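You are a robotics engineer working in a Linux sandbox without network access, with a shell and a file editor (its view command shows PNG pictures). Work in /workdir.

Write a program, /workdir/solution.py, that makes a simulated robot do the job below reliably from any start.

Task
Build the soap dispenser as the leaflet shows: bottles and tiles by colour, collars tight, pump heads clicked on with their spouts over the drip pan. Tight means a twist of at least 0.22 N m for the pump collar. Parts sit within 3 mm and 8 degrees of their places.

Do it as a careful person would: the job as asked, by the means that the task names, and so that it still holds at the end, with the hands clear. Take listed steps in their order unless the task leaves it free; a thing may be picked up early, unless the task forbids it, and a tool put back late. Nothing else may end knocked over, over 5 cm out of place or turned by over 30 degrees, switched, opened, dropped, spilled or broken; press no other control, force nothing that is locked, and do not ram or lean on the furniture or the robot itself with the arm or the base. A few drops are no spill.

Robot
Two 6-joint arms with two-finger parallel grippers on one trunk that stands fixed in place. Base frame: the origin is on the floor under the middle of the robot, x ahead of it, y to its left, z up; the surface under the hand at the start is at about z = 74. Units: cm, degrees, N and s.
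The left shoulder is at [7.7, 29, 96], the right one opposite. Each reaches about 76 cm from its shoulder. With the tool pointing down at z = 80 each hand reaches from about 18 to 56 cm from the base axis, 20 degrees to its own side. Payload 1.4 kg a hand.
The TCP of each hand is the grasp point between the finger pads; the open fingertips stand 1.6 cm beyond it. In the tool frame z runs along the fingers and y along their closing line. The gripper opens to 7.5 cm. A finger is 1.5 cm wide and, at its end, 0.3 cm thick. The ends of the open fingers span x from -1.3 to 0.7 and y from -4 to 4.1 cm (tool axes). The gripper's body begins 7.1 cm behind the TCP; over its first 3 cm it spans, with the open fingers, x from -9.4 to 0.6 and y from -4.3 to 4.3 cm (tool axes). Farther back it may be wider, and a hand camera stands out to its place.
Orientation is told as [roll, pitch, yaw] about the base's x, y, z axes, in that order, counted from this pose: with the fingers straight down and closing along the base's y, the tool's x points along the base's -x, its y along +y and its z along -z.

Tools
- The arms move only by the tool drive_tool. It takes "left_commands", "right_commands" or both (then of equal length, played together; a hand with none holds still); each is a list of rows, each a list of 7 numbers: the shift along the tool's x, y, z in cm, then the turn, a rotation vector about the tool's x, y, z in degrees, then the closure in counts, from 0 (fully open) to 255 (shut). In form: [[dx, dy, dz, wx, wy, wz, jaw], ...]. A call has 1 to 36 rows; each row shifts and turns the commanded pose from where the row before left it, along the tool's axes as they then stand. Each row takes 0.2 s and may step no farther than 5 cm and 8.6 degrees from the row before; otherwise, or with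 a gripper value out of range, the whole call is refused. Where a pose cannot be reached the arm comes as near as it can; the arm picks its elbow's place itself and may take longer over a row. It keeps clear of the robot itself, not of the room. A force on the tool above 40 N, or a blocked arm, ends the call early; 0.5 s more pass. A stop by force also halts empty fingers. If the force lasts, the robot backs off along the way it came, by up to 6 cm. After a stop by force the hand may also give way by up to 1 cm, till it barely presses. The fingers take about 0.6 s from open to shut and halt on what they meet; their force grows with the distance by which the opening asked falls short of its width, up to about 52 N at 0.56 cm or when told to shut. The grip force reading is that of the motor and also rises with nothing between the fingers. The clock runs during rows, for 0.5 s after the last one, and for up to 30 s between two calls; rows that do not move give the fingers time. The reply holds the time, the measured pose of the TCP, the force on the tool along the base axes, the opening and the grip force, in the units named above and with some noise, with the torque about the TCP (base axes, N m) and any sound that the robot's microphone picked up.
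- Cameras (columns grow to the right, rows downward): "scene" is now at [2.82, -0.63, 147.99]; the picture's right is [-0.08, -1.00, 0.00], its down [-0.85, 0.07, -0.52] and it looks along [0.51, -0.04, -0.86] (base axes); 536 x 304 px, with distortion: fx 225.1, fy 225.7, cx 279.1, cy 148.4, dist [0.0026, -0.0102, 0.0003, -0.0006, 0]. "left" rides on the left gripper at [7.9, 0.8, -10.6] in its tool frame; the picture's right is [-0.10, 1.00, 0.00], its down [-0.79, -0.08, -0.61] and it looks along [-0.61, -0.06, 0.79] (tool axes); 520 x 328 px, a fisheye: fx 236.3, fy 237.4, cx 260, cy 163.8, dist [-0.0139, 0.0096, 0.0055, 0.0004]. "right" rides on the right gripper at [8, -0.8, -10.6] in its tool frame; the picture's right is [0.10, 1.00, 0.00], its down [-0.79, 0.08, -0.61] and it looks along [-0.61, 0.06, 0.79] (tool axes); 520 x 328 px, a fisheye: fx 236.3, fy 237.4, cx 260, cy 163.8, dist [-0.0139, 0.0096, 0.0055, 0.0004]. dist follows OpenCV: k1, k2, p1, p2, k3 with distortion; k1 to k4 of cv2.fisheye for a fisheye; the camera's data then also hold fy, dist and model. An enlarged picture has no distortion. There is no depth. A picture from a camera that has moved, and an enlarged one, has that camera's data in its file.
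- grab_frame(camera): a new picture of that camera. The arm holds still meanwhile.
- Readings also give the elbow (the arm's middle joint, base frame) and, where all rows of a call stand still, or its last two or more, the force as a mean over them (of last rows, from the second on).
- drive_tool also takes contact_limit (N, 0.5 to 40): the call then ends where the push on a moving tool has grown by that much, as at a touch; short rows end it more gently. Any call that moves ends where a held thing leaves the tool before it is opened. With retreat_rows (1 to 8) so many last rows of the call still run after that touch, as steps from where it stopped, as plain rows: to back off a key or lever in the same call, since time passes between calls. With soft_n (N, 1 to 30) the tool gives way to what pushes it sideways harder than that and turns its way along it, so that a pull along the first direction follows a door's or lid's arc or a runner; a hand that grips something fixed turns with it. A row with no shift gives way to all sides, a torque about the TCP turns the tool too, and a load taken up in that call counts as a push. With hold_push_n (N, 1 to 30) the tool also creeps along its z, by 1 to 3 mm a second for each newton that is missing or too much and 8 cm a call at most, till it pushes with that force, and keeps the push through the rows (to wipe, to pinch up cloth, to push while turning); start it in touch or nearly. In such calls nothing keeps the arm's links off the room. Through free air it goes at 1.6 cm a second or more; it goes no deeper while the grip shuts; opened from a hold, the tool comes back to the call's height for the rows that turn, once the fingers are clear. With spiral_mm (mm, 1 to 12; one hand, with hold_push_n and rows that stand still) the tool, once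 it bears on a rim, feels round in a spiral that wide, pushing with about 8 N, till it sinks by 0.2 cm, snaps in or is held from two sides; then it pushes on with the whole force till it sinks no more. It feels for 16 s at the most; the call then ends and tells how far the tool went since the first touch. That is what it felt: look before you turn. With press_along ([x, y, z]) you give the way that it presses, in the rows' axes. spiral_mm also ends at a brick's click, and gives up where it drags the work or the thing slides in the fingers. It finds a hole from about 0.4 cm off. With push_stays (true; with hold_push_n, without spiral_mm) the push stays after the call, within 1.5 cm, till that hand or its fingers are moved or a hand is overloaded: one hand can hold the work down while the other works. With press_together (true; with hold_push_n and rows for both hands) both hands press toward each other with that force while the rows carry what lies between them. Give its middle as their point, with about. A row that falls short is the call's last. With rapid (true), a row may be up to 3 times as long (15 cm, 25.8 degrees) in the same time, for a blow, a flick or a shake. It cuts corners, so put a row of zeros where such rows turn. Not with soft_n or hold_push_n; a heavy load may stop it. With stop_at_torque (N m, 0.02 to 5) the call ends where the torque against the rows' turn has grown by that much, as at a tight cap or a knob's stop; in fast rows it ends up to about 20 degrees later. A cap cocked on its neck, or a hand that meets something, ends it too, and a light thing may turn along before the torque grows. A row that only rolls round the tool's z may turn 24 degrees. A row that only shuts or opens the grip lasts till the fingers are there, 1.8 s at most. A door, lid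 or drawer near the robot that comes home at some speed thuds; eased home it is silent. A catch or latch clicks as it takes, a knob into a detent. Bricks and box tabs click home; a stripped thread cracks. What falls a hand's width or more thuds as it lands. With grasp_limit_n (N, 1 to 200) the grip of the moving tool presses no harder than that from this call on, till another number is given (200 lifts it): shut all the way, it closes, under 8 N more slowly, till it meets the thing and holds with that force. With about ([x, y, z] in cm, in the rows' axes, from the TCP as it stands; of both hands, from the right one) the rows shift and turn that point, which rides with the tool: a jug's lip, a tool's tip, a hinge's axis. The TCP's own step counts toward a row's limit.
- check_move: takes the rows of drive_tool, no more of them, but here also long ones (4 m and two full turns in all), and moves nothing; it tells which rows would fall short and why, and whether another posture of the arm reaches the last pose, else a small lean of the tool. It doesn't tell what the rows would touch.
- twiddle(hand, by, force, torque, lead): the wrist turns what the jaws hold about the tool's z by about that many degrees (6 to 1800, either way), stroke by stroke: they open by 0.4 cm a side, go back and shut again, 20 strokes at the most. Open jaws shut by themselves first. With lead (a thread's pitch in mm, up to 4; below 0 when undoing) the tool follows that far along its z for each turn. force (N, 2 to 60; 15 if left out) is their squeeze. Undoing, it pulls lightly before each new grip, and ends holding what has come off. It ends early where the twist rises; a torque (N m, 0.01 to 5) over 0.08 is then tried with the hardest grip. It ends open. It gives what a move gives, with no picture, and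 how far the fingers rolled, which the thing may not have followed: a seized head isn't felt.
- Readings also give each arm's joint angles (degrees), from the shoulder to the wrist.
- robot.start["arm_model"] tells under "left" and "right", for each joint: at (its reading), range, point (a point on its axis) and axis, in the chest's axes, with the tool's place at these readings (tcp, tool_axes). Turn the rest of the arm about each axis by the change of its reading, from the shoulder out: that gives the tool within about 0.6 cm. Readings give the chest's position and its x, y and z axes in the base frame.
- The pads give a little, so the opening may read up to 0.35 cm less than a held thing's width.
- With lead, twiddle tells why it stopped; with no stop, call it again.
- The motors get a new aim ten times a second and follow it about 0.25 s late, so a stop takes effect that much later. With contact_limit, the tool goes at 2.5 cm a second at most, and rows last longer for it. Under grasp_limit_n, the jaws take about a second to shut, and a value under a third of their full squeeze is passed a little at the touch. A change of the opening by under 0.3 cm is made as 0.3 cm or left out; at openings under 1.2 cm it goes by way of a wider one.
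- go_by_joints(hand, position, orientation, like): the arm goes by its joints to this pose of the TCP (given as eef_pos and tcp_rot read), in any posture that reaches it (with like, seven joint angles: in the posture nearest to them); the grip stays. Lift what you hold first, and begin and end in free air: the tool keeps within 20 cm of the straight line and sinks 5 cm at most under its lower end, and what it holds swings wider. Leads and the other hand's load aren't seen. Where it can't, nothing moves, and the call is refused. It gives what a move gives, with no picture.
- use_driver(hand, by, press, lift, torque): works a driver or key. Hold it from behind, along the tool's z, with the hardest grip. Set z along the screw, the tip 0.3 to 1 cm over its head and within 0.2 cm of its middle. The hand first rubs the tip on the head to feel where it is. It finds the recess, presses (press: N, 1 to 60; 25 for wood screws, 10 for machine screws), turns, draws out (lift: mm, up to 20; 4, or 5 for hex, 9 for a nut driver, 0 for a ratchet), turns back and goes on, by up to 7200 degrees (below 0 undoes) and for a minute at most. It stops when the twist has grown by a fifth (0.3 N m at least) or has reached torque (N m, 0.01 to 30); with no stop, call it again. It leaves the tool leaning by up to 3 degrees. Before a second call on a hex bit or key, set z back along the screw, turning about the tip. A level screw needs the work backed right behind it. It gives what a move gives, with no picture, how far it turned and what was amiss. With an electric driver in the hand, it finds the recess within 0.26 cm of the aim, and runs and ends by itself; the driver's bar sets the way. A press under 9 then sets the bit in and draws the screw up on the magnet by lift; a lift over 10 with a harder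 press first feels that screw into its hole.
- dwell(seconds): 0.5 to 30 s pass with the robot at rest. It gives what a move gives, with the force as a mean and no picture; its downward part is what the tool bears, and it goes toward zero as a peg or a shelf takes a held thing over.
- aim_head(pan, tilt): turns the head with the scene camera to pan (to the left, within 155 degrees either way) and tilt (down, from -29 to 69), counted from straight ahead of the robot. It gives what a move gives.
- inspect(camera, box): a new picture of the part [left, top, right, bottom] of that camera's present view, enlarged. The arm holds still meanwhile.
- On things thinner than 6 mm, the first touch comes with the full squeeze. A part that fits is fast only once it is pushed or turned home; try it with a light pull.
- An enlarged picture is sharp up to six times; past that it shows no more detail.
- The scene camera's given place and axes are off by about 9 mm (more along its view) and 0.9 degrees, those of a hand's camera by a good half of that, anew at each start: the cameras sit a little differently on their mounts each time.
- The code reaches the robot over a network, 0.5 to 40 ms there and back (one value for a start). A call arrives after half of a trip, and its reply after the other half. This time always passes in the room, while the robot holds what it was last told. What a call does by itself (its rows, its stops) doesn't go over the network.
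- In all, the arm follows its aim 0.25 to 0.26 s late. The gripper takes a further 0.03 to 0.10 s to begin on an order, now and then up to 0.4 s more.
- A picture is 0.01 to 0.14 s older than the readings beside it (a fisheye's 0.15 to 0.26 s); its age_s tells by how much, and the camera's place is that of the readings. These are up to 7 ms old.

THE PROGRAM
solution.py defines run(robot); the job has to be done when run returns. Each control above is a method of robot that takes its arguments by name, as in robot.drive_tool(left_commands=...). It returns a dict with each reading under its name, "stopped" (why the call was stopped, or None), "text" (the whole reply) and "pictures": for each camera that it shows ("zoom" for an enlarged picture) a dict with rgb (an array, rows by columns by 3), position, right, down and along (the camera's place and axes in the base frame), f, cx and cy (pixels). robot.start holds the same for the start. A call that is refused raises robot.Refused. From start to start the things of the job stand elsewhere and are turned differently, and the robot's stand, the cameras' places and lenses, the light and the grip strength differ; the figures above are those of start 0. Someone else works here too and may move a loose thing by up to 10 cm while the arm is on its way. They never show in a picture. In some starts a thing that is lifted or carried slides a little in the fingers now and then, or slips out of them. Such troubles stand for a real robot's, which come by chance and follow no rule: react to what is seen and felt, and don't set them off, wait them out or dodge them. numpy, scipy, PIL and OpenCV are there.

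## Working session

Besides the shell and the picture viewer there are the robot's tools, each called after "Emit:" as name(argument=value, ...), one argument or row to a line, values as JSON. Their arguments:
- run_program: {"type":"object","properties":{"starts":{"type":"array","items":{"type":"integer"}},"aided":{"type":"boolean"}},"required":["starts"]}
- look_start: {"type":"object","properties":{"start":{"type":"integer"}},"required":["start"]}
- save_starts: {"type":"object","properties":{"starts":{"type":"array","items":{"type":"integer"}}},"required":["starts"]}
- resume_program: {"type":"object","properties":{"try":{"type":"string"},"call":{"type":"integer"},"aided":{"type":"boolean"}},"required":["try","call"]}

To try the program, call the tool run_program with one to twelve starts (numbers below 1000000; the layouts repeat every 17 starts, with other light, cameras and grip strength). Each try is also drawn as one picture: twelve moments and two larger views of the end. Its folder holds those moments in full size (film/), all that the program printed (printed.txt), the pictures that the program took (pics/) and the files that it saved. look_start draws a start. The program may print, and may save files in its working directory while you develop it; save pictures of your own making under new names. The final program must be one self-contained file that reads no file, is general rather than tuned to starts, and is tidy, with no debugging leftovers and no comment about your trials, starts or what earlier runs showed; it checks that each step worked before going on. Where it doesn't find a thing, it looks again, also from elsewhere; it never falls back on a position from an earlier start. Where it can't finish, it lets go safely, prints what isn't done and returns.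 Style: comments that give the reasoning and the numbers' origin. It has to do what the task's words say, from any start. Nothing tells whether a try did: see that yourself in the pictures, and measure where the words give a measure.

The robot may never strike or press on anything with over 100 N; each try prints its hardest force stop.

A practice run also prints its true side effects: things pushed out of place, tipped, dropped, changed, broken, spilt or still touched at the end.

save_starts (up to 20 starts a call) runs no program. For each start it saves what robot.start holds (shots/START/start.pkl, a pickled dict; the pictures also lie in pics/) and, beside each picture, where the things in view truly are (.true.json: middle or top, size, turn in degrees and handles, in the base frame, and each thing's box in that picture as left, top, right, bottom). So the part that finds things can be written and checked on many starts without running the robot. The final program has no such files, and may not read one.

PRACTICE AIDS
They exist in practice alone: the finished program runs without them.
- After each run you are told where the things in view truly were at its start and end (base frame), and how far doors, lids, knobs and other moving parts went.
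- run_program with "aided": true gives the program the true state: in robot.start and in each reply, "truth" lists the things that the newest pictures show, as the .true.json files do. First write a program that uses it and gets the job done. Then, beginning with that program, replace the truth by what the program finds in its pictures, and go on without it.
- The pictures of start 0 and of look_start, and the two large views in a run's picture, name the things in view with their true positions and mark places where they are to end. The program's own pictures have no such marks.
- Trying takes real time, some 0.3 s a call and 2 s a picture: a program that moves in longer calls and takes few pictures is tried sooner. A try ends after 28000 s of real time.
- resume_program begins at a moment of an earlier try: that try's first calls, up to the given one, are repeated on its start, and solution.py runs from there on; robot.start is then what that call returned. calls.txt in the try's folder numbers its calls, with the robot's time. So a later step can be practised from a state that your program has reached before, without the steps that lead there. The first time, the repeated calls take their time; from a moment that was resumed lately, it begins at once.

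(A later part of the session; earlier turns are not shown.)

View /workdir/tmp/m.png

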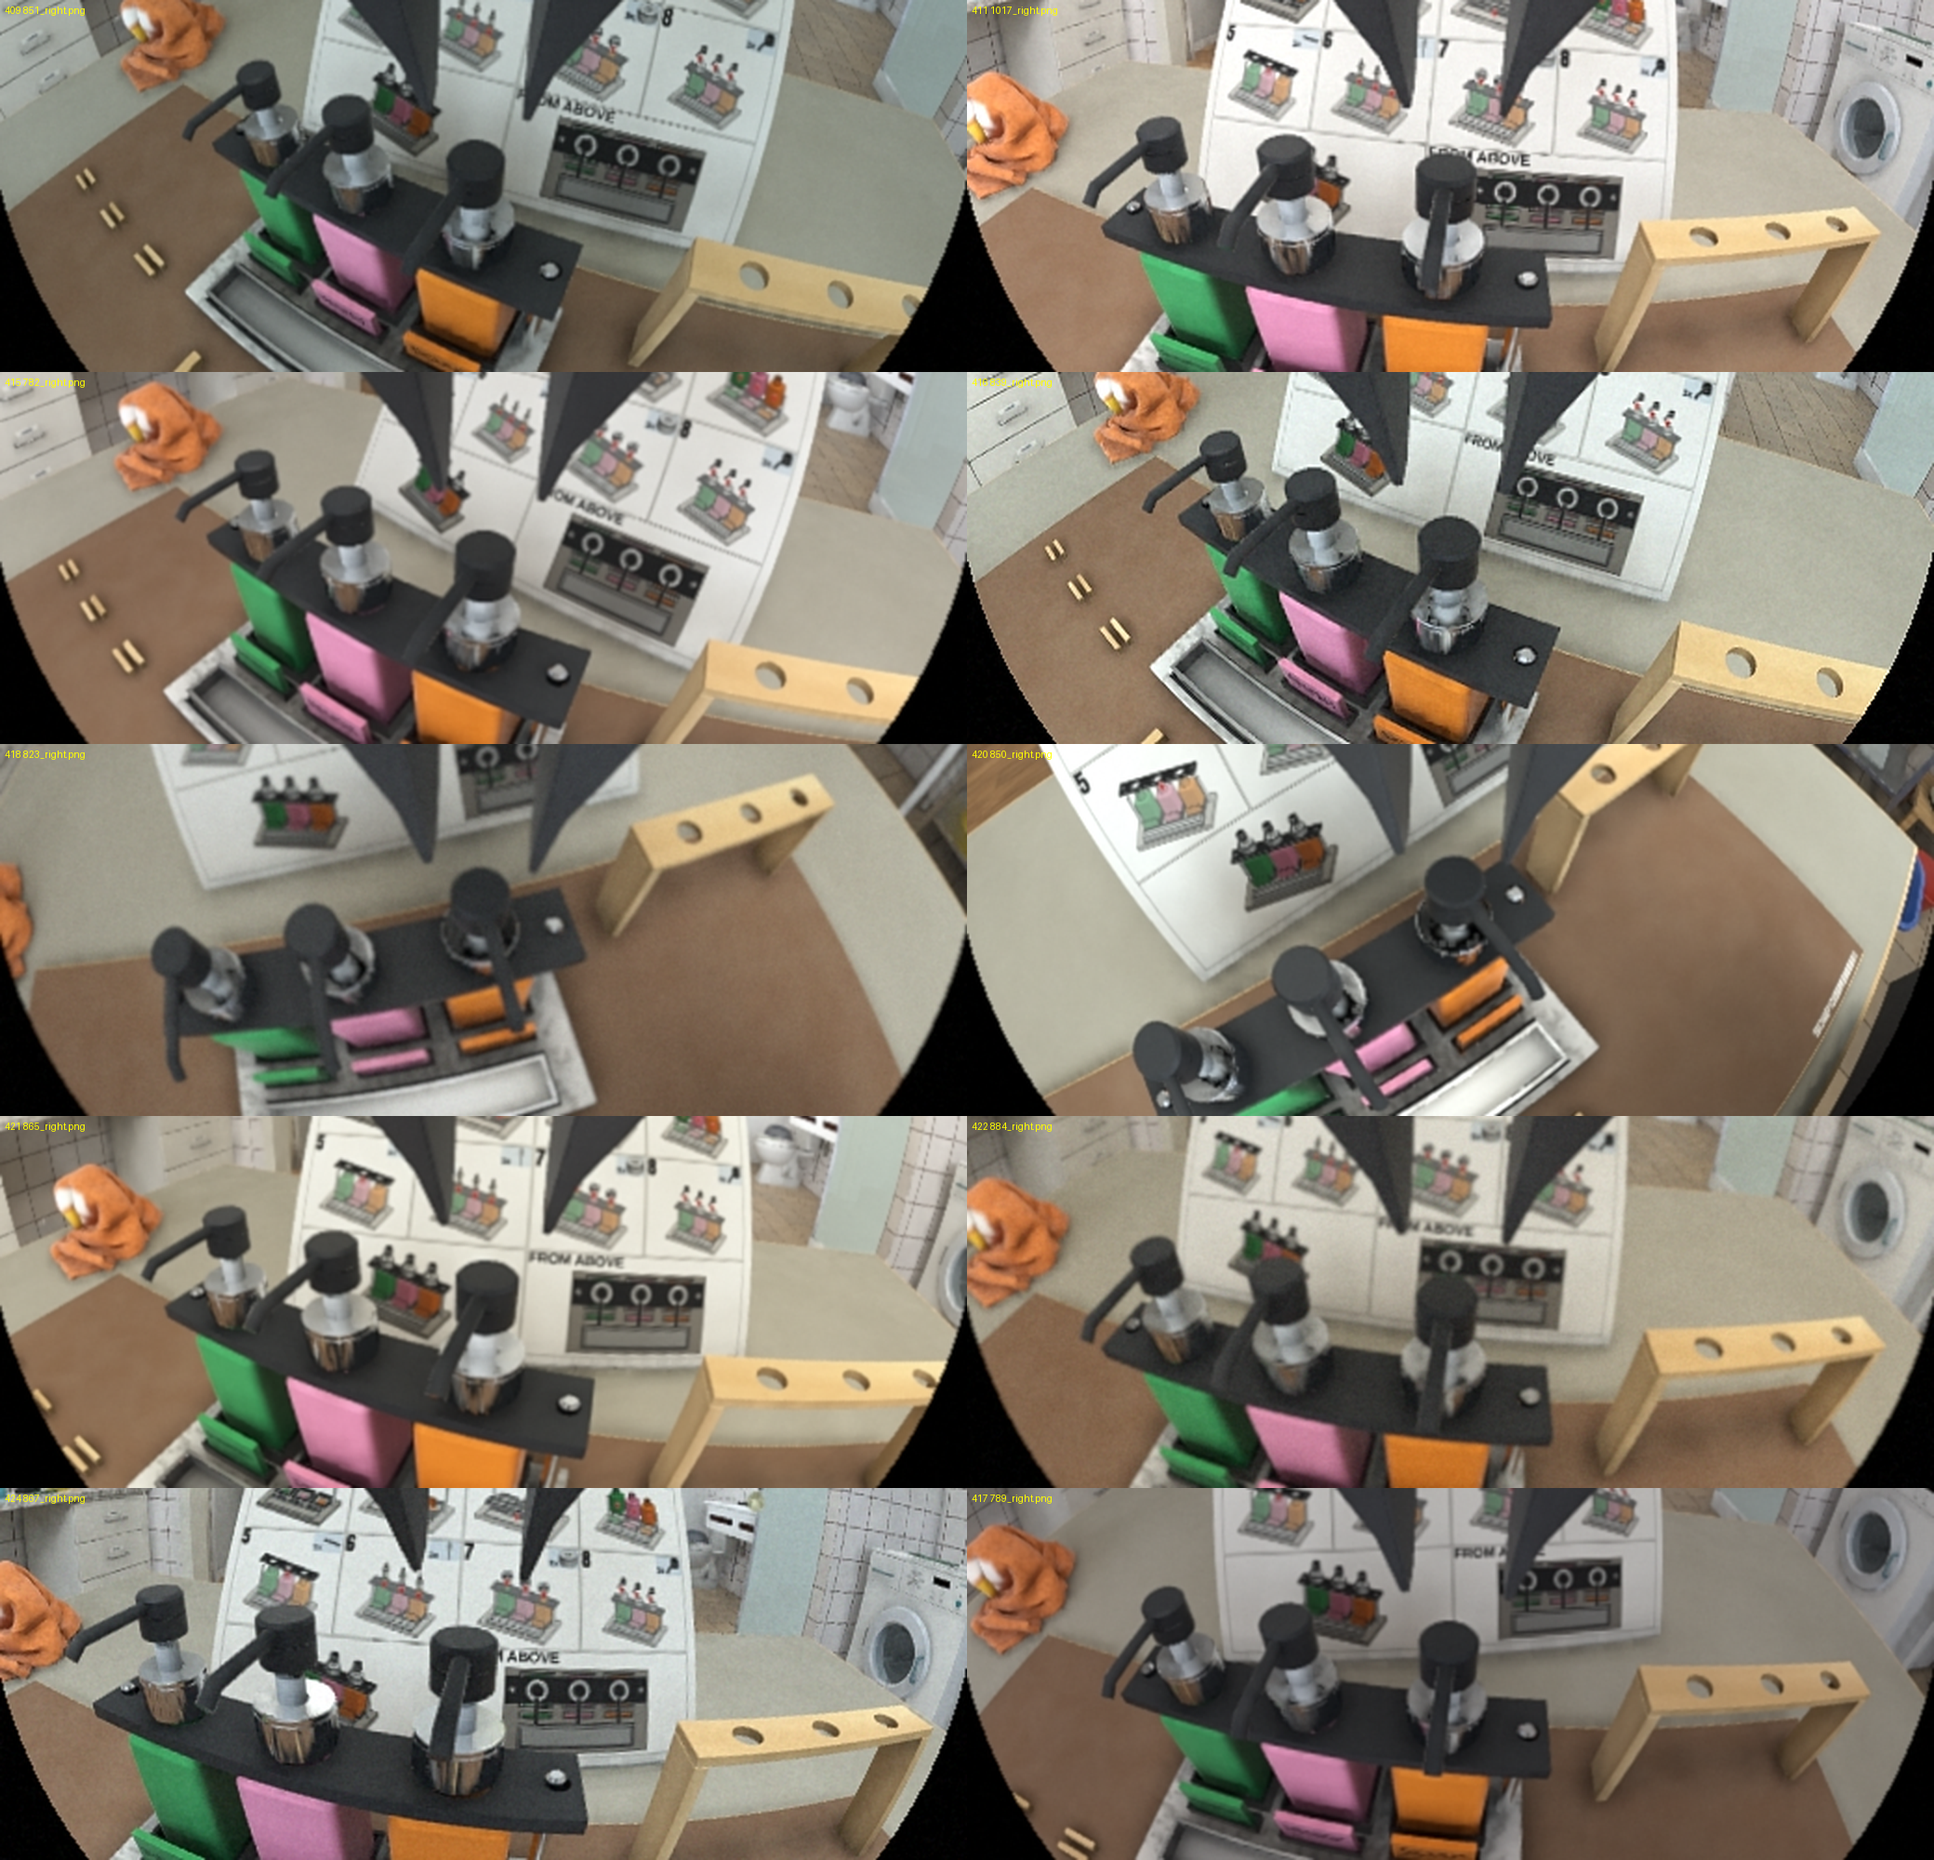

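```bash
cd /workdir && cat > tmp/presses.py <<'E'
import sys,re,glob
# a press that goes unheard leaves a long chain of (one drive, grab, inspect)
for d in sorted(glob.glob(f'runs/{sys.argv[1]}_*')):
    s=''.join(l.split()[3][0] for l in open(d+'/calls.txt'))
    print(d,'longest look chains in the last 400 calls:',sorted(len(m)//3 for m in re.findall(r'(?:dgi)+',s[-400:]))[-3:])
E
python3 tmp/presses.py 053
```

```text
runs/053_start409 longest look chains in the last 400 calls: [3, 3, 5]
runs/053_start411 longest look chains in the last 400 calls: [4, 4, 4]
runs/053_start415 longest look chains in the last 400 calls: [3, 3, 4]
runs/053_start416 longest look chains in the last 400 calls: [4, 4, 4]
runs/053_start417 longest look chains in the last 400 calls: [3, 3, 3]
runs/053_start418 longest look chains in the last 400 calls: [3, 3, 4]
runs/053_start420 longest look chains in the last 400 calls: [3, 4, 4]
runs/053_start421 longest look chains in the last 400 calls: [3, 3, 3]
runs/053_start422 longest look chains in the last 400 calls: [3, 3, 3]
runs/053_start424 longest look chains in the last 400 calls: [3, 3, 3]
```

Emit:
run_program(
  starts=[510,512,514,515,516,521,525,518,522,523,517],
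)

```text
start 510: the program ran to its end; ended at 1187 s after 788 calls; force stops 0; side effects: none; picture: runs/054_start510/film.png
truly, at the start (base frame, cm): green refill bottle middle [65.4, 21.3, 79.3], turned -139.0 degrees; green name tile middle [42.5, 12.4, 76.4], turned -90.0 degrees; pump insert middle [55.5, -25.5, 82.1], turned -90.0 degrees; pink refill bottle middle [57.0, 15.5, 80.2], turned 159.0 degrees; pink name tile middle [42.5, 28.0, 76.4], turned -90.0 degrees; pump insert middle [55.5, -31.0, 82.1], turned -90.0 degrees; orange refill bottle middle [58.1, 29.2, 80.2], turned -87.0 degrees; orange name tile middle [42.5, 20.2, 76.4], turned -90.0 degrees; pump insert middle [55.5, -36.5, 82.1], turned -90.0 degrees; black yoke middle [38.0, -5.0, 76.2], turned -90.0 degrees; steel drip pan middle [38.3, 25.4, 75.6], turned 85.0 degrees; pump collar middle [52.1, -19.9, 75.9], turned -164.0 degrees; pump head middle [30.3, -21.2, 75.8], turned -78.0 degrees; pump collar middle [47.7, -29.3, 75.9], turned 66.0 degrees; pump head middle [33.4, -30.4, 75.8], turned -62.0 degrees; pump collar middle [43.6, -42.9, 75.9], turned -175.0 degrees
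truly, at the end (base frame, cm): green refill bottle middle [52.6, 1.6, 81.8], turned -90.0 degrees; green name tile middle [48.8, 1.6, 78.0], turned -90.0 degrees; pump insert middle [52.5, -11.6, 83.7], turned -61.0 degrees; pink refill bottle middle [52.6, -5.0, 81.8], turned 179.0 degrees; pink name tile middle [48.7, -4.9, 78.0], turned -90.0 degrees; pump insert middle [52.5, -5.0, 83.7], turned -27.0 degrees; orange refill bottle middle [52.6, -11.6, 81.8], turned 180.0 degrees; orange name tile middle [48.7, -11.6, 78.0], turned -90.0 degrees; pump insert middle [52.6, 1.5, 83.7], turned -16.0 degrees; black yoke middle [52.6, -5.0, 84.9], turned -90.0 degrees; steel drip pan middle [45.5, -4.9, 77.2], turned -90.0 degrees; pump collar middle [52.6, -5.0, 86.6], turned 180.0 degrees; pump head middle [50.5, 1.6, 90.1], turned -91.0 degrees; pump collar middle [52.6, -11.6, 86.6], turned -37.0 degrees; pump head middle [50.4, -5.0, 90.2], turned -89.0 degrees; pump collar middle [52.6, 1.6, 86.6], turned 177.0 degrees
The dispenser is built.

start 512: the program ran to its end; ended at 1151 s after 779 calls; force stops 0; side effects: none; picture: runs/054_start512/film.png
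truly, at the start (base frame, cm): green refill bottle middle [52.0, 28.8, 80.2], turned -80.0 degrees; green name tile middle [37.5, 17.4, 76.4], turned -90.0 degrees; pump insert middle [50.5, -20.5, 82.1], turned -90.0 degrees; pink refill bottle middle [50.1, 16.1, 80.2], turned -141.0 degrees; pink name tile middle [37.5, 33.0, 76.4], turned -90.0 degrees; pump insert middle [50.5, -26.0, 82.1], turned -90.0 degrees; orange refill bottle middle [51.5, 36.3, 80.2], turned 43.0 degrees; orange name tile middle [37.5, 25.2, 76.4], turned -90.0 degrees; pump insert middle [50.5, -31.5, 82.1], turned -90.0 degrees; black yoke middle [33.0, 0.0, 76.2], turned -90.0 degrees; steel drip pan middle [26.6, 19.3, 75.6], turned 98.0 degrees; pump collar middle [45.3, -20.3, 75.9], turned -92.0 degrees; pump head middle [25.8, -12.3, 75.8], turned -84.0 degrees; pump collar middle [38.8, -29.0, 75.9], turned -101.0 degrees; pump head middle [31.5, -24.2, 75.8], turned -105.0 degrees; pump collar middle [37.4, -36.9, 75.9], turned 75.0 degrees
truly, at the end (base frame, cm): green refill bottle middle [47.6, 6.6, 81.8], turned -90.0 degrees; green name tile middle [43.8, 6.6, 78.0], turned -89.0 degrees; pump insert middle [47.6, 0.0, 83.7], turned -45.0 degrees; pink refill bottle middle [47.6, 0.0, 81.8], turned -91.0 degrees; pink name tile middle [43.7, 0.1, 78.0], turned -90.0 degrees; pump insert middle [47.6, -6.6, 83.7], turned -49.0 degrees; orange refill bottle middle [47.6, -6.6, 81.8], turned 90.0 degrees; orange name tile middle [43.8, -6.5, 78.0], turned -90.0 degrees; pump insert middle [47.6, 6.6, 83.7], turned -18.0 degrees; black yoke middle [47.5, -0.1, 84.9], turned -90.0 degrees; steel drip pan middle [40.5, 0.0, 77.2], turned 90.0 degrees; pump collar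 middle [47.6, -6.6, 86.6], turned -102.0 degrees; pump head middle [45.5, 0.0, 90.2], turned -90.0 degrees; pump collar middle [47.6, 6.6, 86.6], turned 173.0 degrees; pump head middle [45.5, 6.6, 90.1], turned -90.0 degrees; pump collar middle [47.6, 0.0, 86.6], turned 150.0 degrees
green collar: the collar is not where it was
The dispenser is built.

start 514: the program ran to its end; ended at 1116 s after 736 calls; force stops 0; side effects: none; picture: runs/054_start514/film.png
truly, at the start (base frame, cm): green refill bottle middle [60.2, 23.7, 80.2], turned -121.0 degrees; green name tile middle [42.5, 12.4, 76.4], turned -90.0 degrees; pump insert middle [55.5, -25.5, 82.1], turned -90.0 degrees; pink refill bottle middle [56.1, 13.0, 80.2], turned 116.0 degrees; pink name tile middle [42.5, 28.0, 76.4], turned -90.0 degrees; pump insert middle [55.5, -31.0, 82.1], turned -90.0 degrees; orange refill bottle middle [56.7, 31.0, 80.2], turned -4.0 degrees; orange name tile middle [42.5, 20.2, 76.4], turned -90.0 degrees; pump insert middle [55.5, -36.5, 82.1], turned -90.0 degrees; black yoke middle [38.0, -5.0, 76.2], turned -90.0 degrees; steel drip pan middle [34.0, 20.0, 75.6], turned -90.0 degrees; pump collar middle [48.6, -23.8, 75.9], turned -113.0 degrees; pump head middle [31.5, -20.0, 75.8], turned -135.0 degrees; pump collar middle [42.7, -30.0, 75.9], turned -13.0 degrees; pump head middle [32.1, -32.4, 75.8], turned -14.0 degrees; pump collar middle [42.6, -41.3, 75.9], turned 150.0 degrees
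truly, at the end (base frame, cm): green refill bottle middle [52.6, 1.5, 81.8], turned -90.0 degrees; green name tile middle [48.8, 1.5, 78.0], turned -89.0 degrees; pump insert middle [52.6, -4.9, 83.7], turned -92.0 degrees; pink refill bottle middle [52.6, -5.0, 81.8], turned 89.0 degrees; pink name tile middle [48.7, -5.0, 78.0], turned -90.0 degrees; pump insert middle [52.7, 1.5, 83.7], turned -87.0 degrees; orange refill bottle middle [52.6, -11.6, 81.8], turned -91.0 degrees; orange name tile middle [48.8, -11.5, 78.0], turned -90.0 degrees; pump insert middle [52.6, -11.6, 83.7], turned -83.0 degrees; black yoke middle [52.6, -5.1, 84.9], turned -90.0 degrees; steel drip pan middle [45.5, -5.1, 77.2], turned -90.0 degrees; pump collar middle [52.6, -11.6, 86.6], turned 114.0 degrees; pump head middle [50.6, 1.5, 90.1], turned -91.0 degrees; pump collar middle [52.6, -5.0, 86.6], turned -25.0 degrees; pump head middle [50.5, -5.0, 90.1], turned -90.0 degrees; pump collar middle [52.6, 1.5, 86.6], turned -177.0 degrees
The dispenser is built.

start 515: the program ran to its end; ended at 1138 s after 776 calls; force stops 0; side effects: none; picture: runs/054_start515/film.png
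truly, at the start (base frame, cm): green refill bottle middle [59.3, 26.0, 80.2], turned -69.0 degrees; green name tile middle [42.5, 17.4, 76.4], turned -90.0 degrees; pump insert middle [55.5, -20.5, 82.1], turned -90.0 degrees; pink refill bottle middle [51.7, 17.5, 80.2], turned -20.0 degrees; pink name tile middle [42.5, 33.0, 76.4], turned -90.0 degrees; pump insert middle [55.5, -26.0, 82.1], turned -90.0 degrees; orange refill bottle middle [53.3, 36.1, 80.2], turned 101.0 degrees; orange name tile middle [42.5, 25.2, 76.4], turned -90.0 degrees; pump insert middle [55.5, -31.5, 82.1], turned -90.0 degrees; black yoke middle [38.0, 0.0, 76.2], turned -90.0 degrees; steel drip pan middle [35.4, 22.6, 75.6], turned -114.0 degrees; pump collar middle [49.5, -15.5, 75.9], turned -81.0 degrees; pump head middle [35.2, -19.9, 75.8], turned 171.0 degrees; pump collar middle [47.1, -25.6, 75.9], turned -135.0 degrees; pump head middle [35.9, -26.0, 75.8], turned -90.0 degrees; pump collar middle [46.0, -33.0, 75.9], turned -90.0 degrees
truly, at the end (base frame, cm): green refill bottle middle [52.6, 6.6, 81.8], turned -90.0 degrees; green name tile middle [48.8, 6.6, 78.0], turned -89.0 degrees; pump insert middle [52.6, 6.6, 83.7], turned -91.0 degrees; pink refill bottle middle [52.6, 0.1, 81.8], turned -90.0 degrees; pink name tile middle [48.7, 0.0, 78.0], turned -90.0 degrees; pump insert middle [52.6, 0.1, 83.7], turned -89.0 degrees; orange refill bottle middle [52.6, -6.6, 81.8], turned -1.0 degrees; orange name tile middle [48.8, -6.5, 78.0], turned -90.0 degrees; pump insert middle [52.6, -6.6, 83.7], turned -92.0 degrees; black yoke middle [52.6, 0.0, 84.9], turned -90.0 degrees; steel drip pan middle [45.5, 0.1, 77.2], turned 90.0 degrees; pump collar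 middle [52.6, -6.6, 86.6], turned -90.0 degrees; pump head middle [50.5, 6.6, 90.1], turned -90.0 degrees; pump collar middle [52.6, 6.6, 86.6], turned -131.0 degrees; pump head middle [50.5, 0.0, 90.2], turned -89.0 degrees; pump collar middle [52.6, 0.1, 86.6], turned -88.0 degrees
green bottle: the green bottle is not where it was
green bottle: the green bottle is not where it was
The dispenser is built.

start 516: the program ran to its end; ended at 1245 s after 854 calls; force stops 0; side effects: none; picture: runs/054_start516/film.png
truly, at the start (base frame, cm): green refill bottle middle [59.6, 25.9, 80.2], turned -124.0 degrees; green name tile middle [42.5, 17.4, 76.4], turned -90.0 degrees; pump insert middle [55.5, -20.5, 82.1], turned -90.0 degrees; pink refill bottle middle [59.5, 16.2, 80.2], turned 23.0 degrees; pink name tile middle [42.5, 33.0, 76.4], turned -90.0 degrees; pump insert middle [55.5, -26.0, 82.1], turned -90.0 degrees; orange refill bottle middle [48.8, 32.0, 80.2], turned -35.0 degrees; orange name tile middle [42.5, 25.2, 76.4], turned -90.0 degrees; pump insert middle [55.5, -31.5, 82.1], turned -90.0 degrees; black yoke middle [38.0, 0.0, 76.2], turned -90.0 degrees; steel drip pan middle [34.0, 25.0, 75.6], turned -90.0 degrees; pump collar middle [43.8, -21.7, 75.9], turned 101.0 degrees; pump head middle [34.0, -20.8, 75.8], turned -99.0 degrees; pump collar middle [46.6, -27.4, 75.9], turned -100.0 degrees; pump head middle [28.3, -26.9, 75.8], turned -70.0 degrees; pump collar middle [41.1, -33.5, 75.9], turned -42.0 degrees
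truly, at the end (base frame, cm): green refill bottle middle [52.6, 6.6, 81.8], turned -90.0 degrees; green name tile middle [48.7, 6.6, 78.0], turned -90.0 degrees; pump insert middle [52.6, 6.6, 83.7], turned -106.0 degrees; pink refill bottle middle [52.6, 0.0, 81.8], turned -1.0 degrees; pink name tile middle [48.7, 0.0, 78.0], turned -90.0 degrees; pump insert middle [52.7, 0.0, 83.7], turned -116.0 degrees; orange refill bottle middle [52.6, -6.6, 81.8], turned 179.0 degrees; orange name tile middle [48.7, -6.5, 78.0], turned -90.0 degrees; pump insert middle [52.6, -6.6, 83.7], turned -92.0 degrees; black yoke middle [52.5, -0.1, 84.9], turned -90.0 degrees; steel drip pan middle [45.4, 0.0, 77.2], turned -90.0 degrees; pump collar middle [52.6, 0.0, 86.6], turned 118.0 degrees; pump head middle [50.5, 6.6, 90.1], turned -91.0 degrees; pump collar middle [52.6, -6.6, 86.6], turned -114.0 degrees; pump head middle [50.5, -6.6, 90.1], turned -90.0 degrees; pump collar middle [52.6, 6.6, 86.6], turned -141.0 degrees
pink bottle: the pink bottle slipped out of the fingers
orange collar: the collar is not where it was
The dispenser is built.

start 521: the program ran to its end; ended at 1210 s after 823 calls; force stops 0; side effects: none; picture: runs/054_start521/film.png
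truly, at the start (base frame, cm): green refill bottle middle [43.3, 18.1, 80.2], turned 11.0 degrees; green name tile middle [32.5, 7.4, 76.4], turned -90.0 degrees; pump insert middle [45.5, -30.5, 82.1], turned -90.0 degrees; pink refill bottle middle [44.0, 7.4, 80.2], turned -90.0 degrees; pink name tile middle [32.5, 23.0, 76.4], turned -90.0 degrees; pump insert middle [45.5, -36.0, 82.1], turned -90.0 degrees; orange refill bottle middle [39.4, 28.8, 80.2], turned 155.0 degrees; orange name tile middle [32.5, 15.2, 76.4], turned -90.0 degrees; pump insert middle [45.5, -41.5, 82.1], turned -90.0 degrees; black yoke middle [28.0, -10.0, 76.2], turned -90.0 degrees; steel drip pan middle [22.6, 16.5, 75.6], turned -134.0 degrees; pump collar middle [36.0, -29.0, 75.9], turned -90.0 degrees; pump head middle [23.4, -30.5, 75.8], turned 76.0 degrees; pump collar middle [37.5, -34.7, 75.9], turned -2.0 degrees; pump head middle [18.6, -40.8, 75.8], turned -92.0 degrees; pump collar middle [36.3, -47.2, 75.9], turned -27.0 degrees
truly, at the end (base frame, cm): green refill bottle middle [42.6, -3.5, 81.8], turned 90.0 degrees; green name tile middle [38.7, -3.4, 78.0], turned -90.0 degrees; pump insert middle [42.6, -3.5, 83.7], turned -83.0 degrees; pink refill bottle middle [42.5, -10.0, 81.8], turned -91.0 degrees; pink name tile middle [38.7, -10.0, 78.0], turned -90.0 degrees; pump insert middle [42.4, -10.0, 83.7], turned -77.0 degrees; orange refill bottle middle [42.5, -16.6, 81.8], turned -1.0 degrees; orange name tile middle [38.7, -16.5, 78.0], turned -90.0 degrees; pump insert middle [42.5, -16.6, 83.7], turned -56.0 degrees; black yoke middle [42.5, -10.1, 84.9], turned -90.0 degrees; steel drip pan middle [35.4, -10.1, 77.2], turned -90.0 degrees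; pump collar middle [42.5, -10.0, 86.6], turned -86.0 degrees; pump head middle [40.4, -3.5, 90.1], turned -90.0 degrees; pump collar middle [42.5, -16.6, 86.6], turned -171.0 degrees; pump head middle [40.4, -16.6, 90.1], turned -90.0 degrees; pump collar middle [42.6, -3.5, 86.6], turned -69.0 degrees
drip pan: it has turned too far between the fingers
drip pan: the drip pan is not where it was
The dispenser is built.

start 525: the program ran to its end; ended at 1151 s after 766 calls; force stops 0; side effects: none; picture: runs/054_start525/film.png
truly, at the start (base frame, cm): green refill bottle middle [56.4, 15.4, 80.2], turned 96.0 degrees; green name tile middle [42.5, 12.4, 76.4], turned -90.0 degrees; pump insert middle [55.5, -25.5, 82.1], turned -90.0 degrees; pink refill bottle middle [48.1, 11.6, 80.2], turned 45.0 degrees; pink name tile middle [42.5, 28.0, 76.4], turned -90.0 degrees; pump insert middle [55.5, -31.0, 82.1], turned -90.0 degrees; orange refill bottle middle [50.4, 31.8, 80.2], turned -118.0 degrees; orange name tile middle [42.5, 20.2, 76.4], turned -90.0 degrees; pump insert middle [55.5, -36.5, 82.1], turned -90.0 degrees; black yoke middle [38.0, -5.0, 76.2], turned -90.0 degrees; steel drip pan middle [32.2, 18.9, 75.6], turned 97.0 degrees; pump collar middle [43.9, -22.4, 75.9], turned 104.0 degrees; pump head middle [36.3, -20.1, 75.8], turned -113.0 degrees; pump collar middle [42.7, -32.9, 75.9], turned -45.0 degrees; pump head middle [29.4, -27.9, 75.8], turned 114.0 degrees; pump collar middle [42.9, -39.0, 75.9], turned -94.0 degrees
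truly, at the end (base frame, cm): green refill bottle middle [52.6, 1.6, 81.8], turned 90.0 degrees; green name tile middle [48.8, 1.6, 78.0], turned -90.0 degrees; pump insert middle [52.6, 1.5, 83.7], turned -91.0 degrees; pink refill bottle middle [52.6, -5.0, 81.8], turned -1.0 degrees; pink name tile middle [48.7, -4.9, 78.0], turned -90.0 degrees; pump insert middle [52.6, -5.0, 83.7], turned -96.0 degrees; orange refill bottle middle [52.6, -11.6, 81.8], turned 179.0 degrees; orange name tile middle [48.7, -11.6, 78.0], turned -90.0 degrees; pump insert middle [52.6, -11.6, 83.7], turned -94.0 degrees; black yoke middle [52.6, -5.1, 84.9], turned -90.0 degrees; steel drip pan middle [45.5, -5.1, 77.2], turned 90.0 degrees; pump collar middle [52.6, -11.6, 86.6], turned 69.0 degrees; pump head middle [50.4, 1.5, 90.1], turned -90.0 degrees; pump collar middle [52.6, -5.0, 86.6], turned -56.0 degrees; pump head middle [50.5, -11.6, 90.1], turned -90.0 degrees; pump collar middle [52.6, 1.6, 86.6], turned -106.0 degrees
The dispenser is built.

start 518: the program ran to its end; ended at 1221 s after 804 calls; force stops 0; side effects: none; picture: runs/054_start518/film.png
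truly, at the start (base frame, cm): green refill bottle middle [49.4, 20.4, 80.2], turned -103.0 degrees; green name tile middle [42.5, 7.4, 76.4], turned -90.0 degrees; pump insert middle [55.5, -30.5, 82.1], turned -90.0 degrees; pink refill bottle middle [50.5, 8.5, 80.2], turned 116.0 degrees; pink name tile middle [42.5, 23.0, 76.4], turned -90.0 degrees; pump insert middle [55.5, -36.0, 82.1], turned -90.0 degrees; orange refill bottle middle [64.0, 26.3, 79.7], turned 129.0 degrees; orange name tile middle [42.5, 15.2, 76.4], turned -90.0 degrees; pump insert middle [55.5, -41.5, 82.1], turned -90.0 degrees; black yoke middle [38.0, -10.0, 76.2], turned -90.0 degrees; steel drip pan middle [33.3, 19.7, 75.6], turned 66.0 degrees; pump collar middle [46.3, -26.8, 75.9], turned 125.0 degrees; pump head middle [30.3, -26.7, 75.8], turned -9.0 degrees; pump collar middle [44.9, -34.9, 75.9], turned 77.0 degrees; pump head middle [35.9, -36.0, 75.8], turned -90.0 degrees; pump collar middle [39.6, -48.1, 75.9], turned -98.0 degrees
truly, at the end (base frame, cm): green refill bottle middle [52.6, -3.4, 81.8], turned 180.0 degrees; green name tile middle [48.7, -3.5, 78.0], turned -90.0 degrees; pump insert middle [52.6, -3.3, 83.7], turned -102.0 degrees; pink refill bottle middle [52.6, -10.0, 81.8], turned 90.0 degrees; pink name tile middle [48.8, -9.9, 78.0], turned -90.0 degrees; pump insert middle [52.5, -10.0, 83.7], turned -75.0 degrees; orange refill bottle middle [52.6, -16.6, 81.8], turned 89.0 degrees; orange name tile middle [48.7, -16.6, 78.0], turned -91.0 degrees; pump insert middle [52.5, -16.6, 83.7], turned -75.0 degrees; black yoke middle [52.6, -10.0, 84.9], turned 90.0 degrees; steel drip pan middle [45.5, -10.0, 77.2], turned 90.0 degrees;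 pump collar middle [52.6, -16.6, 86.6], turned 128.0 degrees; pump head middle [50.5, -3.4, 90.2], turned -89.0 degrees; pump collar middle [52.6, -10.0, 86.6], turned 126.0 degrees; pump head middle [50.4, -16.5, 90.2], turned -90.0 degrees; pump collar middle [52.6, -3.4, 86.6], turned -35.0 degrees
The dispenser is built.

start 522: the program ran to its end; ended at 1373 s after 858 calls; force stops 0; side effects: none; picture: runs/054_start522/film.png
truly, at the start (base frame, cm): green refill bottle middle [44.0, 15.2, 80.2], turned -90.0 degrees; green name tile middle [32.5, 7.4, 76.4], turned -90.0 degrees; pump insert middle [45.5, -30.5, 82.1], turned -90.0 degrees; pink refill bottle middle [39.0, 8.3, 80.2], turned -5.0 degrees; pink name tile middle [32.5, 23.0, 76.4], turned -90.0 degrees; pump insert middle [45.5, -36.0, 82.1], turned -90.0 degrees; orange refill bottle middle [56.5, 15.0, 76.3], turned 74.0 degrees; orange name tile middle [32.5, 15.2, 76.4], turned -90.0 degrees; pump insert middle [45.5, -41.5, 82.1], turned -90.0 degrees; black yoke middle [28.0, -10.0, 76.2], turned -90.0 degrees; steel drip pan middle [24.0, 15.0, 75.6], turned -90.0 degrees; pump collar middle [35.8, -27.8, 75.9], turned -102.0 degrees; pump head middle [25.9, -29.0, 75.8], turned -90.0 degrees; pump collar middle [33.5, -37.9, 75.9], turned 57.0 degrees; pump head middle [27.1, -37.4, 75.8], turned 169.0 degrees; pump collar middle [29.5, -44.3, 75.9], turned -114.0 degrees
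truly, at the end (base frame, cm): green refill bottle middle [42.5, -3.4, 81.8], turned -1.0 degrees; green name tile middle [38.7, -3.4, 78.0], turned -90.0 degrees; pump insert middle [42.5, -3.5, 83.7], turned -106.0 degrees; pink refill bottle middle [42.5, -10.0, 81.8], turned -1.0 degrees; pink name tile middle [38.7, -10.0, 78.0], turned -90.0 degrees; pump insert middle [42.4, -10.0, 83.7], turned -89.0 degrees; orange refill bottle middle [42.5, -16.6, 81.8], turned -91.0 degrees; orange name tile middle [38.7, -16.5, 78.0], turned -90.0 degrees; pump insert middle [42.4, -16.6, 83.7], turned -88.0 degrees; black yoke middle [42.6, -10.1, 84.9], turned -90.0 degrees; steel drip pan middle [35.4, -10.1, 77.2], turned -90.0 degrees; pump collar middle [42.5, -10.0, 86.6], turned 109.0 degrees; pump head middle [40.3, -10.0, 90.2], turned -90.0 degrees; pump collar middle [42.5, -3.4, 86.6], turned -178.0 degrees; pump head middle [40.4, -3.5, 90.1], turned -90.0 degrees; pump collar middle [42.5, -16.6, 86.6], turned 68.0 degrees
orange bottle: the orange bottle slipped out of the fingers
orange bottle: the orange bottle slipped out of the fingers
green collar: the collar is not where it was
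orange pump head: the pump head is not where it was
The dispenser is built.

start 523: the program ran to its end; ended at 1302 s after 864 calls; force stops 0; side effects: none; picture: runs/054_start523/film.png
truly, at the start (base frame, cm): green refill bottle middle [68.9, 27.9, 79.7], turned 37.0 degrees; green name tile middle [47.5, 17.4, 76.4], turned -90.0 degrees; pump insert middle [60.5, -20.5, 82.1], turned -90.0 degrees; pink refill bottle middle [59.0, 17.4, 80.2], turned -90.0 degrees; pink name tile middle [47.5, 33.0, 76.4], turned -90.0 degrees; pump insert middle [60.5, -26.0, 82.1], turned -90.0 degrees; orange refill bottle middle [55.1, 32.4, 80.2], turned -18.0 degrees; orange name tile middle [47.5, 25.2, 76.4], turned -90.0 degrees; pump insert middle [60.5, -31.5, 82.1], turned -90.0 degrees; black yoke middle [43.0, 0.0, 76.2], turned -90.0 degrees; steel drip pan middle [39.0, 25.0, 75.6], turned -90.0 degrees; pump collar middle [48.4, -18.6, 75.9], turned 12.0 degrees; pump head middle [35.1, -13.2, 75.8], turned -77.0 degrees; pump collar middle [53.0, -24.4, 75.9], turned -124.0 degrees; pump head middle [34.2, -25.6, 75.8], turned 127.0 degrees; pump collar middle [54.3, -34.4, 75.9], turned 103.0 degrees
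truly, at the end (base frame, cm): green refill bottle middle [57.6, 6.6, 81.8], turned 0.0 degrees; green name tile middle [53.8, 6.6, 78.0], turned -90.0 degrees; pump insert middle [57.6, 6.6, 83.7], turned -123.0 degrees; pink refill bottle middle [57.6, -0.1, 81.8], turned -90.0 degrees; pink name tile middle [53.7, 0.0, 78.0], turned -90.0 degrees; pump insert middle [57.5, -6.6, 83.7], turned -84.0 degrees; orange refill bottle middle [57.6, -6.6, 81.8], turned 0.0 degrees; orange name tile middle [53.8, -6.6, 78.0], turned -90.0 degrees; pump insert middle [57.6, 0.0, 83.7], turned -123.0 degrees; black yoke middle [57.6, -0.1, 84.9], turned -91.0 degrees; steel drip pan middle [50.5, -0.1, 77.2], turned -90.0 degrees; pump collar middle [57.6, 6.6, 86.6], turned 0.0 degrees; pump head middle [55.5, 6.6, 90.1], turned -90.0 degrees; pump collar middle [57.6, -0.1, 86.6], turned -46.0 degrees; pump head middle [55.5, 0.0, 90.1], turned -90.0 degrees; pump collar middle [57.6, -6.6, 86.6], turned 105.0 degrees
The dispenser is built.

start 517: the program ran to its end; ended at 1160 s after 782 calls; force stops 0; side effects: none; picture: runs/054_start517/film.png
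truly, at the start (base frame, cm): green refill bottle middle [59.0, 20.2, 80.2], turned -90.0 degrees; green name tile middle [47.5, 12.4, 76.4], turned -90.0 degrees; pump insert middle [60.5, -25.5, 82.1], turned -90.0 degrees; pink refill bottle middle [59.0, 12.4, 80.2], turned -90.0 degrees; pink name tile middle [47.5, 28.0, 76.4], turned -90.0 degrees; pump insert middle [60.5, -31.0, 82.1], turned -90.0 degrees; orange refill bottle middle [55.1, 32.5, 80.2], turned 66.0 degrees; orange name tile middle [47.5, 20.2, 76.4], turned -90.0 degrees; pump insert middle [60.5, -36.5, 82.1], turned -90.0 degrees; black yoke middle [43.0, -5.0, 76.2], turned -90.0 degrees; steel drip pan middle [44.1, 19.1, 75.6], turned 90.0 degrees; pump collar middle [51.0, -24.0, 75.9], turned -90.0 degrees; pump head middle [40.9, -24.0, 75.8], turned -90.0 degrees; pump collar middle [51.0, -31.0, 75.9], turned -90.0 degrees; pump head middle [37.6, -30.3, 75.8], turned 157.0 degrees; pump collar middle [54.3, -43.5, 75.9], turned 171.0 degrees
truly, at the end (base frame, cm): green refill bottle middle [57.6, 1.6, 81.8], turned -90.0 degrees; green name tile middle [53.8, 1.6, 78.0], turned -90.0 degrees; pump insert middle [57.6, 1.7, 83.7], turned -93.0 degrees; pink refill bottle middle [57.6, -5.0, 81.8], turned -90.0 degrees; pink name tile middle [53.8, -5.0, 78.0], turned -90.0 degrees; pump insert middle [57.6, -5.0, 83.7], turned -95.0 degrees; orange refill bottle middle [57.6, -11.6, 81.8], turned 90.0 degrees; orange name tile middle [53.8, -11.6, 78.0], turned -90.0 degrees; pump insert middle [57.5, -11.6, 83.7], turned -82.0 degrees; black yoke middle [57.6, -5.0, 84.9], turned -91.0 degrees; steel drip pan middle [50.5, -5.1, 77.2], turned 90.0 degrees; pump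 collar middle [57.6, -11.6, 86.6], turned -41.0 degrees; pump head middle [55.5, -5.0, 90.1], turned -90.0 degrees; pump collar middle [57.6, -5.0, 86.6], turned -105.0 degrees; pump head middle [55.5, 1.7, 90.1], turned -89.0 degrees; pump collar middle [57.6, 1.6, 86.6], turned -137.0 degrees
The dispenser is built.
```

```bash
cd /workdir && python3 - <<'E'
from PIL import Image, ImageDraw
import glob,os
S=[510,512,514,515,516,521,525,518,522,523,517]
out=Image.new('RGB',(2*936,6*360))
for i,s in enumerate(S):
    fs=[f for f in glob.glob(f'runs/054_start{s}/pics/*.png') if 'zoom' not in f and 'scene' not in f]
    f=max(fs,key=lambda f:int(os.path.basename(f).split('_')[0]))
    im=Image.open(f).convert('RGB').crop((0,0,520,200)).rotate(180).resize((936,360),Image.LANCZOS)
    ImageDraw.Draw(im).text((5,5),f'{s} {os.path.basename(f)}',fill='yellow')
    out.paste(im,(936*(i%2),360*(i//2)))
out.save('tmp/m.png')
E
python3 tmp/presses.py 054
cmp solution.py runs/054_start517/solution.py && cmp solution.py runs/053_start409/solution.py && echo same file
grep -n '^import\|^from' solution.py
grep -n -i -E 'open\(|pickle|truth|DBG|debug|imwrite|\.save\(|TODO|start [0-9]|trial|earlier run' solution.py
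for d in runs/053_* runs/054_*; do echo "$d: $(grep -v 'is built' $d/printed.txt | tr '\n' ';')"; done
```

```text
runs/054_start510 longest look chains in the last 400 calls: [3, 4, 4]
runs/054_start512 longest look chains in the last 400 calls: [4, 4, 4]
runs/054_start514 longest look chains in the last 400 calls: [3, 3, 3]
runs/054_start515 longest look chains in the last 400 calls: [3, 4, 4]
runs/054_start516 longest look chains in the last 400 calls: [3, 4, 4]
runs/054_start517 longest look chains in the last 400 calls: [4, 4, 4]
runs/054_start518 longest look chains in the last 400 calls: [4, 4, 5]
runs/054_start521 longest look chains in the last 400 calls: [3, 3, 3]
runs/054_start522 longest look chains in the last 400 calls: [3, 3, 4]
runs/054_start523 longest look chains in the last 400 calls: [3, 3, 3]
runs/054_start525 longest look chains in the last 400 calls: [4, 4, 5]
same file
1:import itertools
2:import math
4:import cv2
5:import numpy as np
6:from scipy.spatial import ConvexHull
7:from scipy.spatial.transform import Rotation
runs/053_start409: 
runs/053_start411: green tile: it does not sit right;green collar: it does not go in;pink pump head: the pump head is not where it was;
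runs/053_start415: 
runs/053_start416: 
runs/053_start417: 
runs/053_start418: green bottle: the green bottle slipped out of the fingers;green collar: the collar is not where it was;
runs/053_start420: orange pump head: the pump head is not where it was;
runs/053_start421: 
runs/053_start422: 
runs/053_start424: 
runs/054_start510: 
runs/054_start512: green collar: the collar is not where it was;
runs/054_start514: 
runs/054_start515: green bottle: the green bottle is not where it was;green bottle: the green bottle is not where it was;
runs/054_start516: pink bottle: the pink bottle slipped out of the fingers;orange collar: the collar is not where it was;
runs/054_start517: 
runs/054_start518: 
runs/054_start521: drip pan: it has turned too far between the fingers;drip pan: the drip pan is not where it was;
runs/054_start522: orange bottle: the orange bottle slipped out of the fingers;orange bottle: the orange bottle slipped out of the fingers;green collar: the collar is not where it was;orange pump head: the pump head is not where it was;
runs/054_start523: 
runs/054_start525: 
```

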